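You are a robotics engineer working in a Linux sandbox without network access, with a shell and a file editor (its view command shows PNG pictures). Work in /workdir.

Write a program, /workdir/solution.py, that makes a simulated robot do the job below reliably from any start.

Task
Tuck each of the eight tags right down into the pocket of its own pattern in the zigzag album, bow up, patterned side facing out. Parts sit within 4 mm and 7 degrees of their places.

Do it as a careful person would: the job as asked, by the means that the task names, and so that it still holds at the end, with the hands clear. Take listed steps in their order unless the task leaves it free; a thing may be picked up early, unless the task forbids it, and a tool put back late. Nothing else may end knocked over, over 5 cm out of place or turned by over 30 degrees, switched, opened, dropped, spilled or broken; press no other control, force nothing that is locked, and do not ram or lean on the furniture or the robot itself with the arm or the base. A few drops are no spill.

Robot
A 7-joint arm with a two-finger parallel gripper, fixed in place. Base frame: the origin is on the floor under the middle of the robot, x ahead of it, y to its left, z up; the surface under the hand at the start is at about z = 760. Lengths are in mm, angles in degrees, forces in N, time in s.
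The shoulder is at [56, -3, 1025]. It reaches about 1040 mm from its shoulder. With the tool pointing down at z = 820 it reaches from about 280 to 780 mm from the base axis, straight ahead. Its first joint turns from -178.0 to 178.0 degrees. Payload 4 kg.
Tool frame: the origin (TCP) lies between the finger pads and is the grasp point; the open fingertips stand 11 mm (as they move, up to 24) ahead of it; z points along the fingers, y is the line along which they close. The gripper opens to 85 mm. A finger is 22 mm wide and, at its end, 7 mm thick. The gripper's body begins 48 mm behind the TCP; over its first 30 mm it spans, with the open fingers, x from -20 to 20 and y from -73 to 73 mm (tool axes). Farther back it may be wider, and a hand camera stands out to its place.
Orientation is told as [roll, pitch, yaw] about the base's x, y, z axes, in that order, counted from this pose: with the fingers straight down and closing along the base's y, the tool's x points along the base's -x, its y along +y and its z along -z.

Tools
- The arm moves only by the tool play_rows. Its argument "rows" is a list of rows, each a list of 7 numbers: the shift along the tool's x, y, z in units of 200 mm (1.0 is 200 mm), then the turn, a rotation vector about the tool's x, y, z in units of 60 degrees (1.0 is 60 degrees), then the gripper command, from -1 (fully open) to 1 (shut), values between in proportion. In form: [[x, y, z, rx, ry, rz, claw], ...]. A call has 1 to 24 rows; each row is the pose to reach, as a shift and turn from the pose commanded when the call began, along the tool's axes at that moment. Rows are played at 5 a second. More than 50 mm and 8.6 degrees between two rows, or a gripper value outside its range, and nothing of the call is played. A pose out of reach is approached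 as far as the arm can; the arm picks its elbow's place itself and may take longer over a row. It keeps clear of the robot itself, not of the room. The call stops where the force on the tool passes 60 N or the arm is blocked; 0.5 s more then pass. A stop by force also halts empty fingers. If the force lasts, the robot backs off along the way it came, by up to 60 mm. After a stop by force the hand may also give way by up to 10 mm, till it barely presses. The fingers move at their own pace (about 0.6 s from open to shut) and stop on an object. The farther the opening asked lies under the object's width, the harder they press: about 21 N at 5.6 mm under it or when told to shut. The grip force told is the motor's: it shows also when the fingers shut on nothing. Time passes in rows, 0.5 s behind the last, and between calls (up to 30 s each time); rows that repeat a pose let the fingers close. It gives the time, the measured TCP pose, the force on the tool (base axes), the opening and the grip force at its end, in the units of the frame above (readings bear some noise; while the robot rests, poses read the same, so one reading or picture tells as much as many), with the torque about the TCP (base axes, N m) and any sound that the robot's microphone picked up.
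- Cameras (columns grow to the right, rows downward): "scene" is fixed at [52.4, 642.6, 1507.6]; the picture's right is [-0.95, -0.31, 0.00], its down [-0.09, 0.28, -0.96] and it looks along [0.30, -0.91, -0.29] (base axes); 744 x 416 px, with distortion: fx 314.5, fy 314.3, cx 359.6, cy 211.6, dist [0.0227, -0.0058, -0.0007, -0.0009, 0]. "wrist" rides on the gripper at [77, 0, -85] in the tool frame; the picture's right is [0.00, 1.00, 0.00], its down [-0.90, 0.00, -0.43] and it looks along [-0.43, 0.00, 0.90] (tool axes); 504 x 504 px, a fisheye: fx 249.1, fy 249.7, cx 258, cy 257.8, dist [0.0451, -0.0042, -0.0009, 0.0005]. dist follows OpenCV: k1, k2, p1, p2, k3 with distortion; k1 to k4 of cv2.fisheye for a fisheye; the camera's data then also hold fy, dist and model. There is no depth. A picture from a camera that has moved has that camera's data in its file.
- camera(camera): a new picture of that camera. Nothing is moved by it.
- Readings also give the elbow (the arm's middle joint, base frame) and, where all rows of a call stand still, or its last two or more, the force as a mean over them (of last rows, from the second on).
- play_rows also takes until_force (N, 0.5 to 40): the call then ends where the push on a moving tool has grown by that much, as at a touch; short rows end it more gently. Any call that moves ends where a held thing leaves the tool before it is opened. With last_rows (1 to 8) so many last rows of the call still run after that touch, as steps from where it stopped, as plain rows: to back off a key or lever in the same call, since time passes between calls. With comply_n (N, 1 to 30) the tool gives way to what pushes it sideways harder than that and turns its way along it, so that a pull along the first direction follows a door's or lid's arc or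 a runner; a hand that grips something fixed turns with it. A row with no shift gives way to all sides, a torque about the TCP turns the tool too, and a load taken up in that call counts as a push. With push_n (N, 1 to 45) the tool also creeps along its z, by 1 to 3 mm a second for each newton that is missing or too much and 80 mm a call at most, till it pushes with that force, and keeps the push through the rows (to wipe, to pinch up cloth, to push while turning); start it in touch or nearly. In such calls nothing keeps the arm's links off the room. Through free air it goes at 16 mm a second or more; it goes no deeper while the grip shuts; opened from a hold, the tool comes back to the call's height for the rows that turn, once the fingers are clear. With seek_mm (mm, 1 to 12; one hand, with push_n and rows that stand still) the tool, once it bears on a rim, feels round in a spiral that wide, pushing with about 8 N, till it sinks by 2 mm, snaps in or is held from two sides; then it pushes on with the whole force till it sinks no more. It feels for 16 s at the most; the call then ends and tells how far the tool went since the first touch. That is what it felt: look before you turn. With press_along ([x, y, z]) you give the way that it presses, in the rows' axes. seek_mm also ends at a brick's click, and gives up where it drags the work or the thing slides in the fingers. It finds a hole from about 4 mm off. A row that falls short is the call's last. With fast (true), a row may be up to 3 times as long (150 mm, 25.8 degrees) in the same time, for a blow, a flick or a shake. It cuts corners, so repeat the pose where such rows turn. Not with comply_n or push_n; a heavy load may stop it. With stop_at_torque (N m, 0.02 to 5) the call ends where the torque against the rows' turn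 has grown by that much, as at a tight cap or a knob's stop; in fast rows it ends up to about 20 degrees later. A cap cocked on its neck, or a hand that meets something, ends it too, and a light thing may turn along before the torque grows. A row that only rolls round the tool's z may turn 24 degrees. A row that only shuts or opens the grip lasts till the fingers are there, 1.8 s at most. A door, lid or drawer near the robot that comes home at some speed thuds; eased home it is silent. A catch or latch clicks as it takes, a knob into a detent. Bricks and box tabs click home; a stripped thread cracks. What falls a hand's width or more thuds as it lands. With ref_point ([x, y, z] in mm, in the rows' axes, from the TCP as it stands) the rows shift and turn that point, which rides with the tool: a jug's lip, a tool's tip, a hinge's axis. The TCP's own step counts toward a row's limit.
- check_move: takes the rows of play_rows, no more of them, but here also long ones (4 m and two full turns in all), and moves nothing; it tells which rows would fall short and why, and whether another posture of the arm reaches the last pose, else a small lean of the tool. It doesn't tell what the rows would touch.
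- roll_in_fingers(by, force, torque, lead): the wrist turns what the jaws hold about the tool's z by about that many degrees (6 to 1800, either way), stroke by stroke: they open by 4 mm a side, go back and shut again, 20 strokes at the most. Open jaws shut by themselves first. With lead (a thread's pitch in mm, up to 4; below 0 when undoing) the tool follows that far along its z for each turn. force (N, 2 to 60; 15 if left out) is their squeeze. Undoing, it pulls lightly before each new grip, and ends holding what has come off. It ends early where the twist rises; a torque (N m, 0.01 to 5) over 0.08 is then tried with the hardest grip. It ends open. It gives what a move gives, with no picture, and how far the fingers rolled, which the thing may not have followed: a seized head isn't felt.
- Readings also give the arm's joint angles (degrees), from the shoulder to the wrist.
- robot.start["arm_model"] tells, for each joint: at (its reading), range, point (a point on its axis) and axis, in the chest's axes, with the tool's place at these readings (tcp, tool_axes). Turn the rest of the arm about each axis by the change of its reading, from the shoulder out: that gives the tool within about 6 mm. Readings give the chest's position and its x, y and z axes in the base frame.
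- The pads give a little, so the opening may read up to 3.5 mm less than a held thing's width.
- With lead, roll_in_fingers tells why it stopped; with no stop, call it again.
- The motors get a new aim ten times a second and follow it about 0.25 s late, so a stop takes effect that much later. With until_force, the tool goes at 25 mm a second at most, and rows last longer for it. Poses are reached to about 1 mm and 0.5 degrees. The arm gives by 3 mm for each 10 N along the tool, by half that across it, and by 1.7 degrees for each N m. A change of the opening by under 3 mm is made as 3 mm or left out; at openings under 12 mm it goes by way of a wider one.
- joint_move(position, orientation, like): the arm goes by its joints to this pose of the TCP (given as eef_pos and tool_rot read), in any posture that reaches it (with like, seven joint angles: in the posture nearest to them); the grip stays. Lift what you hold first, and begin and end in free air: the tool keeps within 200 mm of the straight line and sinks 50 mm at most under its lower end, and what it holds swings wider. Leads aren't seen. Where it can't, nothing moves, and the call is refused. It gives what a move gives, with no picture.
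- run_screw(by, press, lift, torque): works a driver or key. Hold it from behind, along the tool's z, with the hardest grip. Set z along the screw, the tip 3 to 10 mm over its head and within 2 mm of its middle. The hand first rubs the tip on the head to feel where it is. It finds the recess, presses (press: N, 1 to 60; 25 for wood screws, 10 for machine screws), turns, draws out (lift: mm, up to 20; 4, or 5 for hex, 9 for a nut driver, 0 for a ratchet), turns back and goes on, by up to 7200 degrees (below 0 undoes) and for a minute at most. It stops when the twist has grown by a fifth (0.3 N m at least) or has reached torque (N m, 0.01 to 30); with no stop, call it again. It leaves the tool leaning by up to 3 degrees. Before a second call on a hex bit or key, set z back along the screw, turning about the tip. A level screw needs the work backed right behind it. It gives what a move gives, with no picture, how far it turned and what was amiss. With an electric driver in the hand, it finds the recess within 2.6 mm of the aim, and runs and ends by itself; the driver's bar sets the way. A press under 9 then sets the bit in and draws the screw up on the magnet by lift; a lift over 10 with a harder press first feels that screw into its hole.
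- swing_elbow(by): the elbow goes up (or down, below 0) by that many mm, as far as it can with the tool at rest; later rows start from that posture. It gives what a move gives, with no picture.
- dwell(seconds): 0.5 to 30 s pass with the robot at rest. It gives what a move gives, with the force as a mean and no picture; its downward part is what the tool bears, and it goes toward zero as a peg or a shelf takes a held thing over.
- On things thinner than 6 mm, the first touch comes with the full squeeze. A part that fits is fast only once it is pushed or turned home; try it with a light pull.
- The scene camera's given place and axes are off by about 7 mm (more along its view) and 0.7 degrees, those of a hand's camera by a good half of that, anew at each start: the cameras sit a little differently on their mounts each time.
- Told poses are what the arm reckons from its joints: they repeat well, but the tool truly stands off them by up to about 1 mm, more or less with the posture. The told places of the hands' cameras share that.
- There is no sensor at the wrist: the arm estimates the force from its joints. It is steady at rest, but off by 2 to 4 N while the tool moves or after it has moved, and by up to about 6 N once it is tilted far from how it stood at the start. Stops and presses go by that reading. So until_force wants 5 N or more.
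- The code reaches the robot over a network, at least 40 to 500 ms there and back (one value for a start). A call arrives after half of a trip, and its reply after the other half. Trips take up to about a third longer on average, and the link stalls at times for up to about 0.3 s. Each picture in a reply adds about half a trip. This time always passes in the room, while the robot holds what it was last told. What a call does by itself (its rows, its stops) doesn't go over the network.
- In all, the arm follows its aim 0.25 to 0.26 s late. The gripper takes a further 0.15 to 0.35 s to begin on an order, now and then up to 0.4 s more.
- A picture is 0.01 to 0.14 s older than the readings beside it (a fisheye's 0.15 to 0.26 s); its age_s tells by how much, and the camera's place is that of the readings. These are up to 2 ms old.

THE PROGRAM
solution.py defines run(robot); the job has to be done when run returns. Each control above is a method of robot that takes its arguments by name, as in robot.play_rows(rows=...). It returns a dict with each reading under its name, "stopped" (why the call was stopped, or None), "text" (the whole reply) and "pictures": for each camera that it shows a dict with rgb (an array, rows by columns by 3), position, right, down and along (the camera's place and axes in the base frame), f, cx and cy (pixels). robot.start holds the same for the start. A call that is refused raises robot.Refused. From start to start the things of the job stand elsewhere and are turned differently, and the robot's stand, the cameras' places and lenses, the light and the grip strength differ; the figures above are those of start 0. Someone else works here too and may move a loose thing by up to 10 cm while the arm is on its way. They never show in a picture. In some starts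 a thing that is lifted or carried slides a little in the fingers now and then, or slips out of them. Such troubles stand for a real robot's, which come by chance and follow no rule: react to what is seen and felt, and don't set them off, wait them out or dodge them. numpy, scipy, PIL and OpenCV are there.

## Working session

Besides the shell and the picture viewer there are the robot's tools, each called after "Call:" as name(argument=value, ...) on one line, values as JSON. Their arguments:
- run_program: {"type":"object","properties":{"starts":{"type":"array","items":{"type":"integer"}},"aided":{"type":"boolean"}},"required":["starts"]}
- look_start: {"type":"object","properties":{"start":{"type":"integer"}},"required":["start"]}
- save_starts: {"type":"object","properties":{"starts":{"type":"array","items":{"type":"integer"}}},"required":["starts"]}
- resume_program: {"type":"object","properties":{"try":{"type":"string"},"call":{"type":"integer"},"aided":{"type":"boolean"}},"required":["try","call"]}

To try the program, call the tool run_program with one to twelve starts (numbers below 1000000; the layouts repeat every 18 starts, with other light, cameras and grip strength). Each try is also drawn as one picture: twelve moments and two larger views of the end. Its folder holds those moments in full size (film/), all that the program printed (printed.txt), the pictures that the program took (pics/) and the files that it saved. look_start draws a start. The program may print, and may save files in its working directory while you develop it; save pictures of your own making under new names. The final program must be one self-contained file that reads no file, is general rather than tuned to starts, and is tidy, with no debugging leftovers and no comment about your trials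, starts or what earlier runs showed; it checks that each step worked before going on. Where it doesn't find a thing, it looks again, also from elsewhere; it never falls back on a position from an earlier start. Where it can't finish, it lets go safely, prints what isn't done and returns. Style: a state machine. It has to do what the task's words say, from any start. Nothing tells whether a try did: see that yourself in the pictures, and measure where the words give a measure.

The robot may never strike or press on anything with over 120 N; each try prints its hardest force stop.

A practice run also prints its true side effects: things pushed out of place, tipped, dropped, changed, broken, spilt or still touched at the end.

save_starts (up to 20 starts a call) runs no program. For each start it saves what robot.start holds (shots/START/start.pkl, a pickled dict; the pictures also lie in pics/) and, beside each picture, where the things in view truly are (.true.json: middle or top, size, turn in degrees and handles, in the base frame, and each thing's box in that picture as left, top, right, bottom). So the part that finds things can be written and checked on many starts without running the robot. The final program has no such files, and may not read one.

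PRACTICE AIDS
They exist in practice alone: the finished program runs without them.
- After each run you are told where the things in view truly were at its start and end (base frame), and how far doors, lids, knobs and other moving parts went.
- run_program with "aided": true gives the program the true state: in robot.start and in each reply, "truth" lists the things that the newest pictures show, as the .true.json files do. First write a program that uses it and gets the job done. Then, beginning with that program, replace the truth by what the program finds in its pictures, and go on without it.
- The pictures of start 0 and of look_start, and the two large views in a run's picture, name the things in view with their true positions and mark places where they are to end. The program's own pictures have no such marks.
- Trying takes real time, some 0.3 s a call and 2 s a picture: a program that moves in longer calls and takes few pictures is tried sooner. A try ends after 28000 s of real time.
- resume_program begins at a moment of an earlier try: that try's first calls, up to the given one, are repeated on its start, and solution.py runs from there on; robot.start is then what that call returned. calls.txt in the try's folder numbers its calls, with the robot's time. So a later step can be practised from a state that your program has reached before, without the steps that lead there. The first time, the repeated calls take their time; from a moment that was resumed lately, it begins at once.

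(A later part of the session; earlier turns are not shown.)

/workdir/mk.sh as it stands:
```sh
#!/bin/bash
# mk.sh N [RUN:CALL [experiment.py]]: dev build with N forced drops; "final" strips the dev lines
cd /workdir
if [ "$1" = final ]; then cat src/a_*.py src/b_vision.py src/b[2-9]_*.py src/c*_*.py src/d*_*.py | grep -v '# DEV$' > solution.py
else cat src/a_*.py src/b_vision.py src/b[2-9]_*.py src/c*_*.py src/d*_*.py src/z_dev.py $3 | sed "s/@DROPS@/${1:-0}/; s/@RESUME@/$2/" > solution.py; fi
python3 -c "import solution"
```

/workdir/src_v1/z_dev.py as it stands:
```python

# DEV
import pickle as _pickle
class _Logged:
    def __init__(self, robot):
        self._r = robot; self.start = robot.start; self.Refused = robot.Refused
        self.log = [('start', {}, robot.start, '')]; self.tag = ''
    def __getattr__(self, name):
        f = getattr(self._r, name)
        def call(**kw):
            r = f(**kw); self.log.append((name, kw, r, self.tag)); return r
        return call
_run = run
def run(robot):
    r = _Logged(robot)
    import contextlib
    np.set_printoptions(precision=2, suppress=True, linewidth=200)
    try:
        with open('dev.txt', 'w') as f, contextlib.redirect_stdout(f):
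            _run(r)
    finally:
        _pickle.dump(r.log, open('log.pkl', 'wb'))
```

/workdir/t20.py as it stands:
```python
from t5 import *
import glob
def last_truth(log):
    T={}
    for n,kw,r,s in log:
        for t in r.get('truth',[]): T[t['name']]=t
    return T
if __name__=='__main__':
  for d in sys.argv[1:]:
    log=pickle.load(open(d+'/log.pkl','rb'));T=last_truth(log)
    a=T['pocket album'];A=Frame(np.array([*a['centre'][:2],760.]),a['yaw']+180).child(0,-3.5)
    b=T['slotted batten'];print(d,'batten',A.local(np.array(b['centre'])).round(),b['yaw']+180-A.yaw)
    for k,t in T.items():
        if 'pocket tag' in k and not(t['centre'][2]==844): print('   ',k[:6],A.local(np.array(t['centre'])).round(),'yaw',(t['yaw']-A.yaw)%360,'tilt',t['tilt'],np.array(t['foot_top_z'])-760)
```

```bash
cd /workdir && cat src/d_job.py src/d2_stray.py src/z_dev.py
```

```text
# ---------------------------------------------------------------- the job

@dataclass
class Tag:
    """A tag in the batten: where it stands in its slot, how it faces and where it belongs."""
    slot: int
    shift: float = 0.0
    tilt: float = 0.0
    turned: bool = False
    pocket: int = -1
    front: Swatch = None


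@dataclass(frozen=True)
class Hold:
    """How the hand holds a tag: its heading from the print's own frame, its lean, the tag's slide."""
    heading: float
    lean: float
    slide: float = 0.0

    @property
    def tag_axes(self):
        """Across the tag and down the tag, in the tool frame."""
        return turn(Y, -self.lean) @ X, turn(Y, -self.lean) @ UP

    @property
    def foot(self):
        half_depth = (GRIP_DEPTH - 0.2 * abs(self.lean)) / 2
        return UP * (FINGER_TIP - half_depth) + (TAG_HEIGHT - half_depth + self.slide) * self.tag_axes[1]

    def pose(self, frame, along=0.0, out=0.0, up=0.0, tilt=0.0):
        """The tool pose that puts the foot there, the tag's top tilted `tilt` out of the front."""
        roll = tilt if self.heading == 0 else -tilt
        return pose_with(self.foot, frame.at(along, out, up), frame.yaw + self.heading, self.lean, roll)


class Job:
    """The state machine. Each state is a method that returns the next one, or None at the end."""

    SURVEY_PLACES = ((520, -60), (430, -200), (430, 200), (560, 60))
    CARRY_HEIGHT = POCKET_FLOOR + TAG_HEIGHT + BOW_HEIGHT + 7
    READY_OPENING = 26.0
    MOST_TRIES = 4

    def __init__(self, robot):
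        self.robot = robot
        self.arm = Arm(robot)
        self.mount = np.zeros(6)
        self.album = self.batten = None
        self.distant_views = []
        self.prints = []
        self.tags = []
        self.tucked = set()
        self.dropped = set()
        self.tag = self.hold = None
        self.tries = Counter()

    def run(self, state):
        while state:
            self.robot.enter(self, state.__name__)  # DEV
            state = state()

    def tried_out(self, what, most):
        self.tries[what] += 1
        return self.tries[what] > most

    @property
    def pocket(self):
        return pocket_frame(self.album, self.tag.pocket)

    def rise(self, height=200.0):
        if self.arm.holds_tag:
            height = self.CARRY_HEIGHT + self.hold.foot[2]
        lacking = TABLE_Z + height - self.arm.pose.pos[2]
        if lacking > 0:
            self.arm.move(self.arm.within_reach(self.arm.pose.shifted(UP * lacking)))

    def look_at(self, frame, eye, heading, lean=0.0):
        return self.arm.look_from(frame.at(*eye), frame.yaw + heading, lean)

    def nearest(self, views, point):
        return min(views, key=lambda view: np.linalg.norm(view.eye(self.mount) - point))

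    # -- finding the album

    def begin(self):
        self.arm.unfold(np.array([420.0, 0.0, TABLE_Z + 320]))
        return self.survey

    def overview(self, number):
        x, y = self.SURVEY_PLACES[number % len(self.SURVEY_PLACES)]
        self.rise()
        return [self.arm.look_from(np.array([x + 40, y - 20, TABLE_Z + 400]), 225.0),
                self.arm.look_from(np.array([x - 40, y + 20, TABLE_Z + 380]), 315.0, -10.0)]

    def survey(self):
        """Find the zigzag. It matches itself when shifted by panels, so all four have to be seen."""
        if self.tried_out("survey", 8):
            return self.give_up("the album was not found")
        views = self.overview(self.tries["survey"] - 1)
        guess = search_table(views, self.mount, ALBUM_EDGES, TABLE_Z, np.arange(0.0, 360.0, 1.0))
        if guess.local(self.arm.shoulder)[1] < 0:
            guess = guess.child(PANEL_PITCH * np.sign(guess.local(self.arm.shoulder)[0]), yaw=180.0)
        views.append(self.look_at(guess, (0, 100, 380), -90, -15))
        fits = [self.fit_album(views, guess.child(k * PANEL_PITCH, yaw=180.0 * (k % 2)), (8, 8, 3), (10, 6, 4),
                               calibrating=not self.prints) for k in range(-3, 4)]
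        weakest = [min(fit.support(points=panel) for panel in np.split(np.arange(fit.met.shape[1]), 4))
                   for fit, _, _ in fits]
        print('survey', np.round(weakest, 2), guess)  # DEV
        if max(weakest) < 0.6:
            return self.survey
        _, self.album, _ = fits[int(np.argmax(weakest))]
        self.distant_views = views
        return self.calibrate if not self.prints else self.carry if self.arm.holds_tag else self.find_batten

    def fit_album(self, views, album, spread, reaches, calibrating=False):
        """Fit the album, and with `calibrating` the camera's mount. Returns the fit and both."""
        def unpack(values):
            return album.child(values[0], values[1], values[3], values[2]), self.mount + values[4:]

        def model(values):
            frame, mount = unpack(values)
            return ALBUM_EDGES.placed(frame.origin, frame.axes), mount

        freedom = np.array([0.2, 5, 5, 5, 0.6, 0.6, 0.6]) * (1.0 if calibrating else 1e-3)
        fit = fit_edges(views, model, [*spread, *freedom], reaches)
        return (fit, *unpack(fit.values))

    def calibrate(self):
        """Pictures of the album with the hand turned all round fix both album and camera."""
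        stations = (((105, 135, 240), -90, -15), ((-105, 135, 240), -90, -15), ((0, 10, 250), 180, 0),
                    ((40, -20, 270), 90, 0), ((-100, 15, 250), 0, -20), ((-60, 15, 260), 0, 0))
        views = [self.look_at(self.album, *station) for station in stations]
        fit, album, mount = self.fit_album(views + self.distant_views, self.album, (10, 10, 3),
                                           (28, 20, 14, 8, 4, 3), calibrating=True)
        print('calibrate', np.round([fit.support(k) for k in range(len(views))], 2), album, mount)  # DEV
        if min(fit.support(k) for k in range(len(views))) < 0.7:
            return self.survey
        self.album, self.mount = album, mount
        for frame in (pocket_frame(album, pocket) for pocket in range(COUNT)):
            self.prints.append(Swatch(self.nearest(views[:2], frame.origin), mount,
                                      frame.at(0, POCKET_FRONT), frame.axes, 23, (27, 77)))
        self.batten = self.search_batten(self.distant_views)
        return self.read_tags

    # -- finding the tags

    def search_batten(self, views):
        """The batten's frame, its front turned the way of the album's front."""
        here = Frame(np.zeros(3), 0.0)
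        slots = [tag.slot for tag in self.tags] if self.tucked else range(COUNT)
        edges = Edges.join([BATTEN_EDGES] + [STANDING_TAG_EDGES.placed(*self.stance(here, Tag(slot)))
                                             for slot in slots])
        return search_table(views, self.mount, edges, self.album.origin[2],
                            self.album.yaw + np.arange(-90.0, 90.0, 1.5))

    def find_batten(self):
        if self.tried_out("batten", 8):
            return self.give_up("the batten with the tags was not found")
        views = self.overview(self.tries["batten"] - 1) + [self.look_at(self.album, (0, 130, 380), -90, -5)]
        self.batten = self.search_batten(views)
        return self.read_tags

    @staticmethod
    def stance(batten, tag):
        """The foot of a tag that stands in the batten, and its axes with y to the batten's front."""
        slot = slot_frame(batten, tag.slot)
        return slot.at(tag.shift, 0, SLOT_FLOOR), slot.axes @ turn(X, tag.tilt)

    def fit_batten(self, views, tags, reaches):
        """Fit the batten and the tags in it. Returns the fit, both as fitted, and the tags' supports."""
        def unpack(values):
            return (self.batten.child(values[0], values[1], 0, values[2]),
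                    [replace(tag, shift=values[3 + 2 * i], tilt=tag.tilt + values[4 + 2 * i])
                     for i, tag in enumerate(tags)])

        def model(values):
            batten, standing = unpack(values)
            return Edges.join([BATTEN_EDGES.placed(batten.origin, batten.axes)]
                              + [STANDING_TAG_EDGES.placed(*self.stance(batten, tag)) for tag in standing]), self.mount

        fit = fit_edges(views, model, [8, 8, 2] + [1, 3] * len(tags), reaches)
        first, each = len(BATTEN_EDGES.points), len(STANDING_TAG_EDGES.points)
        supports = [fit.support(points=slice(first + i * each, first + (i + 1) * each)) for i in range(len(tags))]
        return (fit, *unpack(fit.values), supports)

    def face(self, view, tag, back=False):
        foot, axes = self.stance(self.batten, tag)
        return Swatch(view, self.mount, foot, axes @ turn(UP, 180 * back), 17, (36, 90))

    def read_tags(self):
        """Look at the tags from both sides; match the printed side of each with a pocket."""
        self.rise()
        backs = [self.look_at(self.batten, (along, -100, 250), 90, -10) for along in (-100, 100)]
        fronts = [self.look_at(self.batten, (along, 120, 250), -90, -10) for along in (100, -100)]
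        fit, self.batten, tags, supports = self.fit_batten(fronts, [Tag(slot) for slot in range(COUNT)], (10, 6, 4, 3, 2))
        print('read', np.round(supports, 2), self.batten, np.round([t.tilt for t in tags], 1))  # DEV
        tags = [tag for tag, support in zip(tags, supports) if support > 0.4]
        empty = [pocket for pocket in range(COUNT) if pocket not in self.tucked]
        costs = np.zeros((len(tags), len(empty)))
        for row, tag in enumerate(tags):
            foot = self.stance(self.batten, tag)[0]
            tag.front = self.face(self.nearest(fronts, foot), tag)
            back = self.face(self.nearest(backs, foot), tag, back=True)
            sides = np.array([[side.unlikeness(self.prints[pocket]) for pocket in empty] for side in (tag.front, back)])
            tag.turned = bool(sides[1].min() - back.contrast < sides[0].min() - tag.front.contrast)
            costs[row] = sides[int(tag.turned)]
        matched = [replace(tags[row], pocket=empty[column])
                   for row, column in zip(*linear_sum_assignment(costs)) if costs[row, column] < 0.75]
        print('match', [(t.slot, t.turned, t.pocket) for t in matched], np.round(costs.min(1), 2) if len(tags) else '')  # DEV
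        missing = set(empty) - {tag.pocket for tag in matched}
        if missing - self.dropped and not self.tried_out(("read", len(self.tucked)), 3):
            return self.find_batten
        self.tags, self.dropped = matched, missing
        return self.choose

    # -- taking a tag

    def print_frame(self, tag):
        """The upright frame of a tag in its slot, its front the printed side."""
        return slot_frame(self.batten, tag.slot).child(tag.shift, yaw=180.0 * tag.turned)

    def holds_for(self, pocket):
        """The holds in which the arm reaches a pocket, the most upright first."""
        frame = pocket_frame(self.album, pocket)
        camera_to_robot = 0.0 if frame.axes[:2, 0] @ frame.origin[:2] > 0 else 180.0
        holds = [Hold(camera_to_robot, lean) for lean in np.arange(0.0, -36.0, -2.5)]
        return [hold for hold in holds if self.arm.reaches(hold.pose(frame, up=PANEL_TOP))]

    def choose(self):
        """Fill the far pockets first, so that a leaning hand has no tucked tag under it."""
        left = [tag for tag in self.tags if self.tries[tag.pocket] < self.MOST_TRIES]
        if not left:
            return self.find_dropped if self.dropped else self.inspect
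        self.tag = max(left, key=lambda tag: pocket_frame(self.album, tag.pocket).origin[:2] @ self.album.axes[:2, 0]
                       * np.sign(self.album.origin[:2] @ self.album.axes[:2, 0]))
        self.tries[self.tag.pocket] += 1
        slot = self.print_frame(self.tag)
        for self.hold in self.holds_for(self.tag.pocket):
            if self.arm.reaches(self.hold.pose(slot, up=SLOT_FLOOR), self.hold.pose(slot, up=self.CARRY_HEIGHT)):
                print('choose', self.tag.slot, self.tag.pocket, self.hold)  # DEV
                return self.locate
        return self.choose

    def locate(self):
        """Look at the tag from the side and from above, just before it is gripped."""
        self.rise()
        self.arm.opening = self.READY_OPENING
        side = self.look_at(slot_frame(self.batten, self.tag.slot), (0, 110, 255),
                            self.hold.heading + 180 * self.tag.turned)
        read_twice = self.tries[self.tag.pocket] > 1
        if not (self.confirm_tag([side]) and (read_twice or self.shows_expected_face(side))):
            return self.read_tags
        self.arm.move(self.hold.pose(self.print_frame(self.tag), up=SLOT_FLOOR + 45))
        return self.grip if self.confirm_tag([side, self.arm.look()]) else self.read_tags

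    def confirm_tag(self, views):
        near = [tag for tag in self.tags if abs(tag.slot - self.tag.slot) <= 1]
        fit, batten, fitted, supports = self.fit_batten(views, near, (6, 4, 3, 2))
        index = [tag.slot for tag in near].index(self.tag.slot)
        on_batten = [fit.support(k, slice(0, len(BATTEN_EDGES.points))) for k in range(len(views))]
        print('confirm', np.round(supports, 2), np.round(on_batten, 2), np.round(fit.values, 1))  # DEV
        if supports[index] < 0.4 or min(on_batten) < 0.3:
            return False
        self.batten, self.tag.shift, self.tag.tilt = batten, fitted[index].shift, fitted[index].tilt
        return True

    def shows_expected_face(self, view):
        face = self.face(view, self.tag)
        unlikeness = [face.unlikeness(other) for other in self.prints]
        print('face', round(face.contrast, 3), np.round(unlikeness, 2))  # DEV
        return min(unlikeness) > 0.5 if self.tag.turned else np.argmin(unlikeness) == self.tag.pocket

    def grip(self):
        grip = self.hold.pose(self.print_frame(self.tag), up=SLOT_FLOOR)
        if self.arm.move(grip, step=8, touch=10):
            self.arm.move(grip, opening=0.0, rest=4)
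        if self.arm.holds_tag:
            return self.lift
        self.let_go(self.READY_OPENING)
        return self.choose

    def let_go(self, opening=16.0):
        self.arm.move(self.arm.pose, opening=opening, rest=3)
        self.arm.move(self.arm.pose.shifted(UP * 45), step=15)

    def follow_slide(self, view):
        """Correct the hold by what the tag has slid in the fingers."""
        slide = slide_in_fingers(view, self.mount, replace(self.hold, slide=0.0))
        print('slide', slide)  # DEV
        if slide is not None:
            self.hold = replace(self.hold, slide=slide if slide > 2.5 else 0.0)

    def lift(self):
        self.arm.move(self.hold.pose(self.print_frame(self.tag), up=self.CARRY_HEIGHT), step=28)
        if not self.arm.holds_tag:
            return self.miss_tag
        view = self.arm.look()
        self.follow_slide(view)
        fit = self.fit_album([view], self.album, (2, 2, 0.4), (6, 4))[0]
        print('album from lift', round(fit.support(), 2), fit.tried.sum(), fit.values[:3])  # DEV
        return self.survey if fit.tried.sum() > 12 and fit.support() < 0.3 else self.carry

    # -- tucking it in

    def against_panel(self, along, up, press):
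        """The pose that presses the tag's foot on the panel, which guides it into the slit."""
        return self.hold.pose(self.pocket, along, (PANEL_THICK + TAG_THICK) / 2 - press, up, tilt=3.0)

    def carry(self):
        over = self.arm.within_reach(self.hold.pose(self.pocket, out=45, up=self.CARRY_HEIGHT))
        way = [*self.arm.detour(over), over, self.against_panel(0, PANEL_TOP - 7, -12)]
        arrived = self.arm.move(*way, self.against_panel(0, PANEL_TOP - 8, 1.0), step=[45] * len(way) + [5])
        if not self.arm.holds_tag:
            return self.miss_tag
        if not arrived:
            print('not arrived', self.arm.reading['stopped'], self.arm.reading['joint angles'])  # DEV
            return self.set_back
        return self.align

    def align(self):
        view = self.arm.look(free=False)
        self.follow_slide(view)
        fit, album, _ = self.fit_album([view], self.album, (1.0, 2.0, 0.3), (6, 3, 2))
        print('align', round(fit.support(), 2), fit.tried.sum(), np.round(fit.values[:3], 2), self.arm.reading['joint angles'], self.arm.reading['contact_force'])  # DEV
        if fit.support(fewest=5) < 0.4:
            self.arm.move(self.against_panel(0, PANEL_TOP, -15))
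            return self.survey
        self.album = album
        return self.insert

    def foot_height(self):
        return self.pocket.local(self.arm.position + self.arm.axes @ self.hold.foot)[2]

    def insert(self):
        for along in (0.0, 2.5, -2.5, 5.0, -5.0):
            upright = self.hold.pose(self.pocket, along, POCKET_MIDDLE, POCKET_MOUTH - 15)
            self.arm.move(self.against_panel(along, POCKET_MOUTH + 10, 2.0), self.against_panel(along, POCKET_MOUTH - 7, 2.0),
                          upright, upright.shifted(UP * (POCKET_FLOOR + 8 - POCKET_MOUTH + 15)), step=5, touch=9, rest=0)
            print('enter', along, round(self.foot_height(), 1), self.arm.reading['contact_force'], (self.arm.reading['stopped'] or '')[:16])  # DEV
            if not self.arm.holds_tag:
                return self.miss_tag
            if self.foot_height() < POCKET_MOUTH - 10:
                return self.seat
            self.arm.move(self.against_panel(along, PANEL_TOP - 7, 0.0), step=8)
            self.follow_slide(self.arm.look())
        return self.set_back

    def seat(self):
        """Push down until the tag bears, and check that it is the pocket's floor that it bears on."""
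        for force in (7, 12):
            self.arm.move(self.arm.pose.shifted(UP * (POCKET_FLOOR - 12 - self.foot_height())), step=3, touch=force)
            if not self.arm.holds_tag:
                return self.miss_tag
            if abs(self.foot_height() - POCKET_FLOOR) > 2.5:
                self.follow_slide(self.arm.look(free=False))
            gap = self.foot_height() - POCKET_FLOOR
            print('seat', round(gap, 1), self.arm.reading['contact_force'], (self.arm.reading['stopped'] or '')[:16])  # DEV
            if gap < 4:
                break
        self.arm.move(self.arm.pose.shifted(UP * (self.arm.position[2] - self.arm.pose.pos[2] + 0.5)), step=5)
        if abs(gap) < 6.5:
            return self.release
        self.arm.move(self.arm.pose.shifted(UP * (PANEL_TOP - self.foot_height())), step=15)
        if not self.arm.holds_tag:
            return self.miss_tag
        return self.set_back if self.tried_out(("seat", self.tag.pocket), 2) else self.carry

    def is_tucked(self, view, pocket):
        frame = pocket_frame(self.album, pocket)

        def model(values):
            foot = frame.at(values[0], POCKET_MIDDLE, POCKET_FLOOR + values[1])
            return TUCKED_TAG_EDGES.placed(foot, frame.axes @ turn(Y, values[2])), self.mount

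        fit = fit_edges([view], model, (2, 6, 2), (14, 8, 4, 3))
        print('tucked', pocket, np.round(fit.values, 1), round(fit.support(), 2))  # DEV
        return fit.support() > 0.6 and -4.5 < fit.values[1] < 7 and abs(fit.values[2]) < 6

    def check_pocket(self, pocket):
        self.rise()
        view = self.look_at(pocket_frame(self.album, pocket), (0, 110, 265), self.hold.heading)
        (self.tucked.add if self.is_tucked(view, pocket) else self.tucked.discard)(pocket)
        (self.dropped.discard if pocket in self.tucked else self.dropped.add)(pocket)
        self.tags = [tag for tag in self.tags if tag.pocket != pocket]
        return pocket in self.tucked

    def release(self):
        self.let_go()
        return self.choose if self.check_pocket(self.tag.pocket) else self.read_tags

    def miss_tag(self):
        """The tag has left the fingers: it may have fallen into its pocket, a slot or elsewhere."""
        print('LOST', self.arm.reading.get('heard'))  # DEV
        return self.release

    def set_back(self):
        """Stand the held tag in its slot again."""
        slot = self.print_frame(self.tag)
        self.rise()
        self.arm.travel(self.hold.pose(slot, up=self.CARRY_HEIGHT))
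        for out in (0.0, 0.8, -0.8, 1.6, -1.6):
            self.arm.move(self.hold.pose(slot, out=out, up=BATTEN_TOP + 6), step=25)
            if self.arm.move(self.hold.pose(slot, out=out, up=SLOT_FLOOR + 1), step=3, touch=8) or not self.arm.holds_tag:
                break
        self.let_go()
        self.dropped.add(self.tag.pocket)
        return self.read_tags

    def find_dropped(self):
        self.rise()  # DEV
        self.arm.opening = 0.0  # DEV
        for along in (130, 0, -130):  # DEV
            self.look_at(self.album, (along, 70, 300), -90, 0)  # DEV
            self.look_at(self.album, (along, 190, 270), -90, -10)  # DEV
        return self.inspect

    # -- ending

    def give_up(self, why):
        print("Stopped:", why)
        return self.inspect

    def inspect(self):
        self.rise()
        if len(self.tucked) < COUNT:
            print(f"Not done: {COUNT - len(self.tucked)} of the {COUNT} pockets have no tag.")
        return None


def run(robot):
    job = Job(robot)
    job.run(job.begin)


def surroundings(self):
    low = [Box(self.album.child(out=BASE_OUT), BASE_LENGTH, BASE_WIDTH, BASE_TOP),
           Box(self.batten, BATTEN_LENGTH, BATTEN_WIDTH, BATTEN_TOP)]
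    tall = [Box(panel_frame(self.album, panel).child(out=1.8), PANEL_WIDTH, 6.0, PANEL_TOP) for panel in range(4)]
    tall += [Box(pocket_frame(self.album, pocket).child(out=POCKET_MIDDLE), TAG_WIDTH, 2.0,
                 POCKET_FLOOR + TAG_HEIGHT + BOW_HEIGHT) for pocket in self.tucked]
    tall += [Box(slot_frame(self.batten, tag.slot), TAG_WIDTH, 12.0, SLOT_FLOOR + TAG_HEIGHT + BOW_HEIGHT)
             for tag in self.tags]
    return Table(self.rim, low, tall)

# DEV
import pickle as _pickle, os as _os, contextlib as _cl
DROPS = @DROPS@
RESUME = '@RESUME@'
class _Unp(_pickle.Unpickler):
    def find_class(self, module, name):
        return globals()[name] if module == 'solution' or (name in globals() and name in ('Frame','Pose','View','Swatch','Tag','Hold','Arm','Job','Stray','Edges')) else super().find_class(module, name)
def _plain(o):
    if type(o).__name__ in ('Frame','Pose','View','Swatch','Tag','Hold','Arm','Job','Stray','Scene'):
        return ('@obj', type(o).__name__, {k: _plain(v) for k, v in o.__dict__.items() if k not in ('robot', 'distant_views')})
    if type(o) in (list, set): return type(o)(_plain(v) for v in o)
    return o
def _live(o):
    if isinstance(o, tuple) and len(o) == 3 and isinstance(o[0], str) and o[0] == '@obj':
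        x = object.__new__(globals()[o[1]]); x.__dict__.update({k: _live(v) for k, v in o[2].items()}); return x
    if type(o) is list: return [_live(v) for v in o]
    return o
class _Logged:
    def __init__(self, robot):
        self._r = robot; self.start = robot.start; self.Refused = robot.Refused
        self.log = [('start', {}, robot.start, '')]; self.tag = ''; self.carries = 0; self.states = []; self.calls = 0
        seed = robot.start['pictures']['wrist']['rgb'].sum() if 'wrist' in robot.start.get('pictures', {}) else 0
        self.rng = np.random.default_rng(int(seed) % 100000)
        self.when = set(self.rng.choice(8, DROPS, replace=False))
    def enter(self, job, name):
        self.tag = name
        if name not in ('locate', 'grip', 'lift', 'carry', 'align', 'insert', 'seat', 'release', 'choose', 'begin', 'survey', 'calibrate'):
            self.states.append((self.calls, name, _plain(job)))
            print('==', name, 'after call', self.calls)
    def __getattr__(self, name):
        f = getattr(self._r, name)
        def call(**kw):
            if name == 'play_rows' and self.tag == 'carry':
                self.carries += 1
                if self.carries - 1 in self.when:
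                    rows = kw['rows']; k = int(self.rng.integers(0, max(len(rows) - 3, 1)))
                    kw = dict(kw, rows=[r[:6] + [0.7 if k <= i else 1.0] for i, r in enumerate(rows[:k + 5])])
                    print('FORCED DROP', k, len(rows))
            self.calls += 1
            r = f(**kw); self.log.append((name, kw, r, self.tag)); return r
        return call
_run = run
def run(robot):
    r = _Logged(robot)
    np.set_printoptions(precision=2, suppress=True, linewidth=200, legacy='1.25')
    try:
        with open('dev.txt', 'w') as f, _cl.redirect_stdout(f):
            if RESUME:
                path, call = RESUME.split(':')
                calls, name, plain = [s for s in _pickle.load(open('/workdir/runs/' + path + '/states.pkl', 'rb')) if s[0] == int(call)][0]
                job = _live(plain); fresh = object.__new__(Job)
                job.robot = job.arm.robot = r; job.distant_views = []; r.when = set(); r.calls = calls
                for k, v in _DEFAULTS().items(): job.__dict__.setdefault(k, v)
                if 'experiment' in globals(): experiment(job)
                else: job.run(getattr(job, name))
            else:
                _run(r)
    finally:
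        _pickle.dump(r.log, open('log.pkl', 'wb')); _pickle.dump(r.states, open('states.pkl', 'wb'))
def _DEFAULTS():
    import unittest.mock as m
    with m.patch.dict(globals(), Arm=lambda r: None):
        return Job(None).__dict__
```

```bash
cd /workdir && ls . ex runs runs/012_start12 | head -120 && cat t21.py t22.py && sed -n 1,40p t5.py
```

```text
.:
crop.py
ex
explore_lib.py
geo.py
mk.sh
mont.py
pics
replay.py
runs
shots
solution.py
src
src_v1
start0
t1.py
t10.py
t11.py
t12.py
t13.py
t14.py
t15.py
t16.py
t17.py
t18.py
t19.py
t2.py
t20.py
t21.py
t22.py
t3.py
t4.py
t5.py
t6.py
t7.py
t8.py
t9.py
tab.py
v
x11.npy

ex:
e1.py

runs:
002_start1
003_start11
004_start11
005_start11
006_start2
006_start8
006_start9
007_start2
008_start0
008_start1
008_start10
008_start3
008_start4
008_start5
008_start6
008_start7
009_start1
009_start101
009_start102
009_start103
009_start104
009_start105
009_start106
009_start107
009_start108
009_start109
009_start110
009_start111
010_start10
010_start4
011_start1
011_start102
011_start104
011_start106
011_start107
011_start4
012_start12
012_start13
012_start14
012_start15
012_start16
012_start17
013_start13
014_start13
015_start13

runs/012_start12:
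calls.txt
dev.txt
film
film.png
log.pkl
pics
printed.txt
solution.py
states.pkl
from t5 import *
import solution as S
from scipy.ndimage import grey_closing, median_filter, uniform_filter
def scene(d):
    log,V=load(d);job=S._live(pickle.load(open(d+'/states.pkl','rb'))[0][2])
    return job,[v for t,v in V if t=='find_dropped'],log
if __name__=='__main__':
  rows=[]
  for s,k in ((13,3),(14,2),(15,3),(17,2),(16,3)):
    job,W,log=scene(f'runs/012_start{s}');v=W[k]
    g=gaussian_filter(v.rgb,(.6,.6,0))
    blue=np.log(g[...,2]+4)
    cl=cv2.morphologyEx(blue,cv2.MORPH_CLOSE,np.ones((7,7),np.uint8))
    op=cv2.morphologyEx(blue,cv2.MORPH_OPEN,np.ones((7,7),np.uint8))
    ground=np.median(blue[60:280,80:420])
    a=np.clip((cl-ground)/0.8,0,1);b=np.clip((cl-op)/0.8,0,1)
    gr=np.log(g[...,1]+4);c=np.clip((cv2.morphologyEx(gr,cv2.MORPH_CLOSE,np.ones((7,7),np.uint8))-cv2.morphologyEx(gr,cv2.MORPH_OPEN,np.ones((7,7),np.uint8)))/.8,0,1)
    rows.append(np.hstack([(np.clip(v.rgb/255*1.3,0,1)**.8*255).astype(np.uint8)]+[cv2.applyColorMap((x*255).astype(np.uint8),cv2.COLORMAP_JET)[...,::-1] for x in (a,b)])[30:270])
  Image.fromarray(np.vstack(rows)).save('v/a.png')
  print([ (t['name'],t['centre'],t['size']) for t in log[-2][2]['truth'] if 'lamp' in t['name']])
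from t21 import *
from t20 import last_truth
ims=[]
for s in sys.argv[1:]:
    job,W,log=scene(f'runs/012_start{s}');A=job.album;T=last_truth(log)
    t0=time.time();job.rim=find_rim(W[1::2],job.mount,A,job.batten);t1=time.time()
    tb=surroundings(job);F=tb.search(W,job.mount,A.at(0,100),340,5);print('times',round(t1-t0,1),round(time.time()-t1,1))
    for st in F:
        c=st.at(0,56.5);k,t=min([(k,t) for k,t in T.items() if 'pocket tag' in k],key=lambda x:np.linalg.norm(x[1]['centre']-c))
        v=max(W,key=lambda v:(v.eye(job.mount)-c)@st.axes[:,1]/np.linalg.norm(v.eye(job.mount)-c)**2)
        sw=Swatch(v,job.mount,st.foot,st.axes,17,(20,88));un=[sw.unlikeness(p) for p in job.prints]
        print('>',k[:6],'err',(c-t['centre']).round(1),'slope',round(st.slope),'tilt',round(np.degrees(np.arccos(st.axes[2,2]))),t['tilt'],'yaw',round((bearing(st.axes[:,0])-t['yaw']+90)%180-90),'face',round(sw.contrast,3),np.argmin(un),round(min(un),2))
    im=draw(W[2],Edges.join([LOOSE_TAG_EDGES.placed(st.foot,st.axes) for st in F]),job.mount)
    ims.append(im[100:620])
Image.fromarray(np.vstack([np.hstack(ims[i:i+2]) for i in range(0,len(ims),2)])).save('v/a.png')
import pickle,sys,time
from solution import *
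from PIL import Image
np.set_printoptions(precision=2,suppress=True,linewidth=200)
def load(d):
    log=pickle.load(open(d+'/log.pkl','rb'));w=85;V=[]
    for n,kw,r,tag in log:
        w=r.get('gripper_width',w)
        if n=='camera': V.append((tag,View(r['pictures']['wrist'],w)))
    return log,V
def standing(batten,shift,tilt,slot):
    f=slot_frame(batten,slot); return STANDING_TAG_EDGES.placed(f.at(shift,0,SLOT_FLOOR),f.axes@turn(X,tilt))
def draw(view,edges,mount,fit=None,k=0):
    im=cv2.resize((np.clip(view.rgb/255*1.3,0,1)**.8*255).astype(np.uint8),None,fx=2,fy=2,interpolation=cv2.INTER_CUBIC)
    uv=view.project(edges.points,mount)
    for i,p in enumerate(uv):
        if fit is None or fit.tried[k,i]: cv2.circle(im,(int(p[0]*2+1),int(p[1]*2+1)),1,(0,255,0) if fit is None or fit.met[k,i] else (255,0,0),-1)
    return im[:700]
if __name__=='__main__':
  ims=[]
  for d in sys.argv[1:]:
    log,V=load(d);S=[v for t,v in V if t=='survey'];m0=np.zeros(6)
    t0=time.time();A=search_table(S,m0,ALBUM_EDGES,760,np.arange(0,360,2.));t1=time.time()
    O=Frame(np.zeros(3),0.)
    full=Edges.join([BATTEN_EDGES]+[standing(O,0,0,i) for i in range(8)])
    B=search_table(S,m0,full,760,np.arange(-45,135,1.5));t2=time.time()
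    B2=search_table(S,m0,BATTEN_EDGES,760,np.arange(-45,135,1.5))
    print(d,A.at(0,3.5),A.yaw,B.origin,B.yaw,B2.origin,B2.yaw,t1-t0,t2-t1)
    W=[v for t,v in V if t[0]=='a']
    def model(x):
        f=A.child(x[6],x[7],x[9],x[8]); e=ALBUM_EDGES.placed(np.zeros(3),np.eye(3)); e.points=e.points*(1+x[10],1+x[10],1); return e.placed(f.origin,f.axes),x[:6]
    t0=time.time();F=fit_edges(W,model,[5,5,5,.6,.6,.6,10,10,3,3,.01],(20,10,5,3,2));x=F.values;mount=x[:6]
    A1=A.child(x[6],x[7],x[9],x[8])
    print('  cal',x[:6],A1.at(0,3.5),round(A1.yaw,2),'w',round(111.8*(1+x[10]),2),[round(F.support(k),2) for k in range(len(W))],F.tried.sum(1),time.time()-t0)
    for names in (('tfront',),('tfront','tback'),('tside',)):
        W=[v for t,v in V if t in names]
        def model(x):
            f=Frame(np.array([*B.origin[:2],A1.origin[2]]),B.yaw).child(x[0],x[1],0,x[2])
            return Edges.join([BATTEN_EDGES.placed(f.origin,f.axes)]+[standing(f,x[3+i],x[11+i],i) for i in range(8)]),mount
        t0=time.time();F=fit_edges(W,model,[8,8,2]+[1]*8+[3]*8,(10,6,4,3,2));x=F.values;f=B.child(x[0],x[1],0,x[2])
```

View /workdir/start0/pics/000_scene.png

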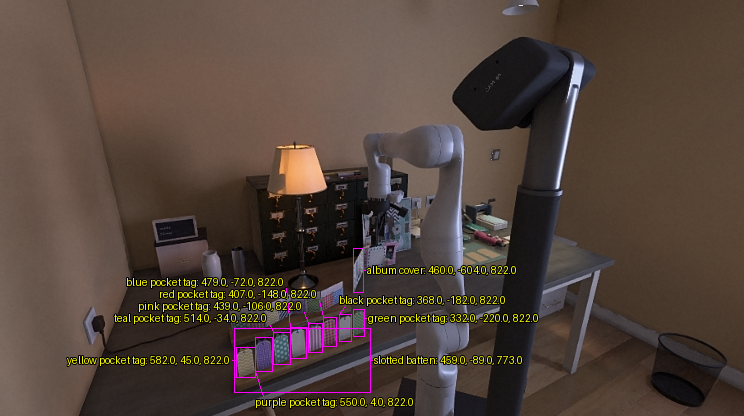

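```bash
cd /workdir && ./mk.sh 0 && python3 t22.py 12 13 14 15 16 17 2>&1 | grep -v "stray fit" | head -90; cat t20.py; cat ex/e1.py
```

```text
rim 0.073 [ -3.44 262.98   0.  ] 0.75
search 0.717
search 0.687
search 0.611
search 0.123
search 0.039
times 0.5 5.2
> blue p err [-0.3  2.3  2. ] slope 1 tilt 91 90 yaw -2 face 0.147 0 0.14
> purple err [ 0.7 -2.7  2.2] slope 12 tilt 79 78 yaw 0 face 0.097 3 0.23
> teal p err [ 1.6 -2.1  2.1] slope 12 tilt 79 78 yaw 1 face 0.177 7 0.13
> green  err [-2.5 -1.3  0.9] slope 1 tilt 90 90 yaw 0 face 0.147 0 0.13
> teal p err [ 1.6 -2.1  2.1] slope 12 tilt 79 78 yaw 1 face 0.177 7 0.13
rim 0.094 [  0. 260.   0.] 0.0
search 0.843
search 0.793
search 0.396
search 0.031
search 0.002
times 0.5 4.6
> pink p err [ 0.6 -1.6  0.8] slope 0 tilt 90 90 yaw 0 face 0.123 6 0.08
> red po err [ 1.  -0.9  2. ] slope 10 tilt 81 80 yaw 0 face 0.166 1 0.11
> green  err [-0.2 -2.9  0.5] slope 15 tilt 77 77 yaw 0 face 0.145 2 0.11
> purple err [-1.1 -0.1 -0.4] slope 73 tilt 17 16 yaw -1 face 0.256 3 0.8
rim 0.072 [ -0. 261.   0.] 0.0
search 0.811
search 0.603
search 0.47
search 0.025
times 0.5 4.1
> blue p err [-0.3  0.2  2. ] slope 3 tilt 92 93 yaw 0 face 0.008 4 0.92
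> yellow err [-0.5 -0.9  1.8] slope 12 tilt 78 78 yaw 0 face 0.119 5 0.26
> green  err [-1.1 -1.7  0.8] slope 13 tilt 103 102 yaw 0 face 0.052 3 0.86
rim 0.077 [  0. 261.   0.] 0.0
search 0.524
search 0.392
search 0.178
search 0.03
times 0.5 4.3
> purple err [-0.9 -1.6  2. ] slope 15 tilt 76 75 yaw 0 face 0.096 3 0.35
> blue p err [-2.2  0.6  1.8] slope 52 tilt 90 90 yaw 0 face 0.136 3 0.85
> black  err [-16.5 -30.5  -9. ] slope 61 tilt 92 30 yaw 88 face 0.472 1 0.88
rim 0.076 [ -3.47 264.98   0.  ] 0.75
search 0.7
search 0.482
search 0.42
search 0.147
search 0.059
times 0.5 5.3
> black  err [ -8.5  18.5 -14.9] slope 18 tilt 101 105 yaw 65 face 0.341 4 0.92
> red po err [-1.1 -0.7 -0.4] slope 29 tilt 86 84 yaw 1 face 0.157 1 0.12
> green  err [ 0.9 -1.2  2.3] slope 12 tilt 78 78 yaw 0 face 0.141 2 0.12
> purple err [-0.5 -0.   0.2] slope 18 tilt 72 73 yaw 0 face 0.095 3 0.28
> black  err [ -8.5  18.5 -14.9] slope 18 tilt 101 105 yaw 65 face 0.341 4 0.92
rim 0.073 [  0. 260.   0.] 0.0
search 0.415
search 0.377
search 0.112
search 0.068
search 0.007
times 0.5 5.0
> black  err [0.1 0.2 1.5] slope 2 tilt 89 90 yaw 0 face 0.503 4 0.08
> red po err [-2.9  4.  -4.9] slope 53 tilt 37 31 yaw -4 face 0.197 1 0.17
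> yellow err [ 1.2 -0.8  0.7] slope 67 tilt 23 22 yaw 0 face 0.11 5 0.3
> blue p err [-1.3 -8.5 -1.5] slope 45 tilt 86 90 yaw 4 face 0.214 0 0.35
from t5 import *
import glob
def last_truth(log):
    T={}
    for n,kw,r,s in log:
        for t in r.get('truth',[]): T[t['name']]=t
    return T
if __name__=='__main__':
  for d in sys.argv[1:]:
    log=pickle.load(open(d+'/log.pkl','rb'));T=last_truth(log)
    a=T['pocket album'];A=Frame(np.array([*a['centre'][:2],760.]),a['yaw']+180).child(0,-3.5)
    b=T['slotted batten'];print(d,'batten',A.local(np.array(b['centre'])).round(),b['yaw']+180-A.yaw)
    for k,t in T.items():
        if 'pocket tag' in k and not(t['centre'][2]==844): print('   ',k[:6],A.local(np.array(t['centre'])).round(),'yaw',(t['yaw']-A.yaw)%360,'tilt',t['tilt'],np.array(t['foot_top_z'])-760)

def experiment(job):
    arm=job.arm;A=job.album
    def tr(name='pink'):
        t=[t for t in arm.reading.get('truth',[]) if t['name'].startswith(name+' pocket')]
        if not t: return print('no truth')
        t=t[0];print('  truth',A.local(np.array(t['centre'])).round(1),round((t['yaw']-A.yaw)%360),t['tilt'],'tool',A.local(arm.position).round(1),round(arm.pose.heading-A.yaw),arm.reading['contact_force'],arm.width,(arm.reading['stopped'] or '')[:30])
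    job.rise(); job.look_at(A,(25,110,280),-90,0)
    for cage,opening,force,pace in ((1,48,1.2,10),(1,46,0.6,20),(0,80,5,10),(0,80,2.5,3)):
        t=[t for t in job.robot.camera(camera='wrist')['truth'] if t['name'].startswith('pink pocket')][0]
        c=np.array(t['centre']);yaw=t['yaw']+90*cage
        print('cage',cage,'opening',opening,force,pace)
        p=pose_with(UP*24,c+UP*25,yaw if 110<(yaw-bearing(c))%360<290 else yaw+180)
        arm.move(p.shifted(UP*60),p,opening=float(opening),rest=3)
        arm.move(p.shifted(UP*-45),step=3,touch=6);arm.move(arm.pose.shifted(UP*(arm.position[2]-arm.pose.pos[2]-force)),step=3);tr()
        p=arm.pose
        q=replace(p,heading=p.heading+40);arm.move(q,step=pace);tr()
        arm.move(p,step=pace);tr()
        q=p.shifted(A.axes[:,0]*50);arm.move(q,step=pace);tr()
        arm.move(p,step=pace);tr()
        arm.move(p.shifted(UP*150));tr()
    job.robot.camera(camera='scene')
```

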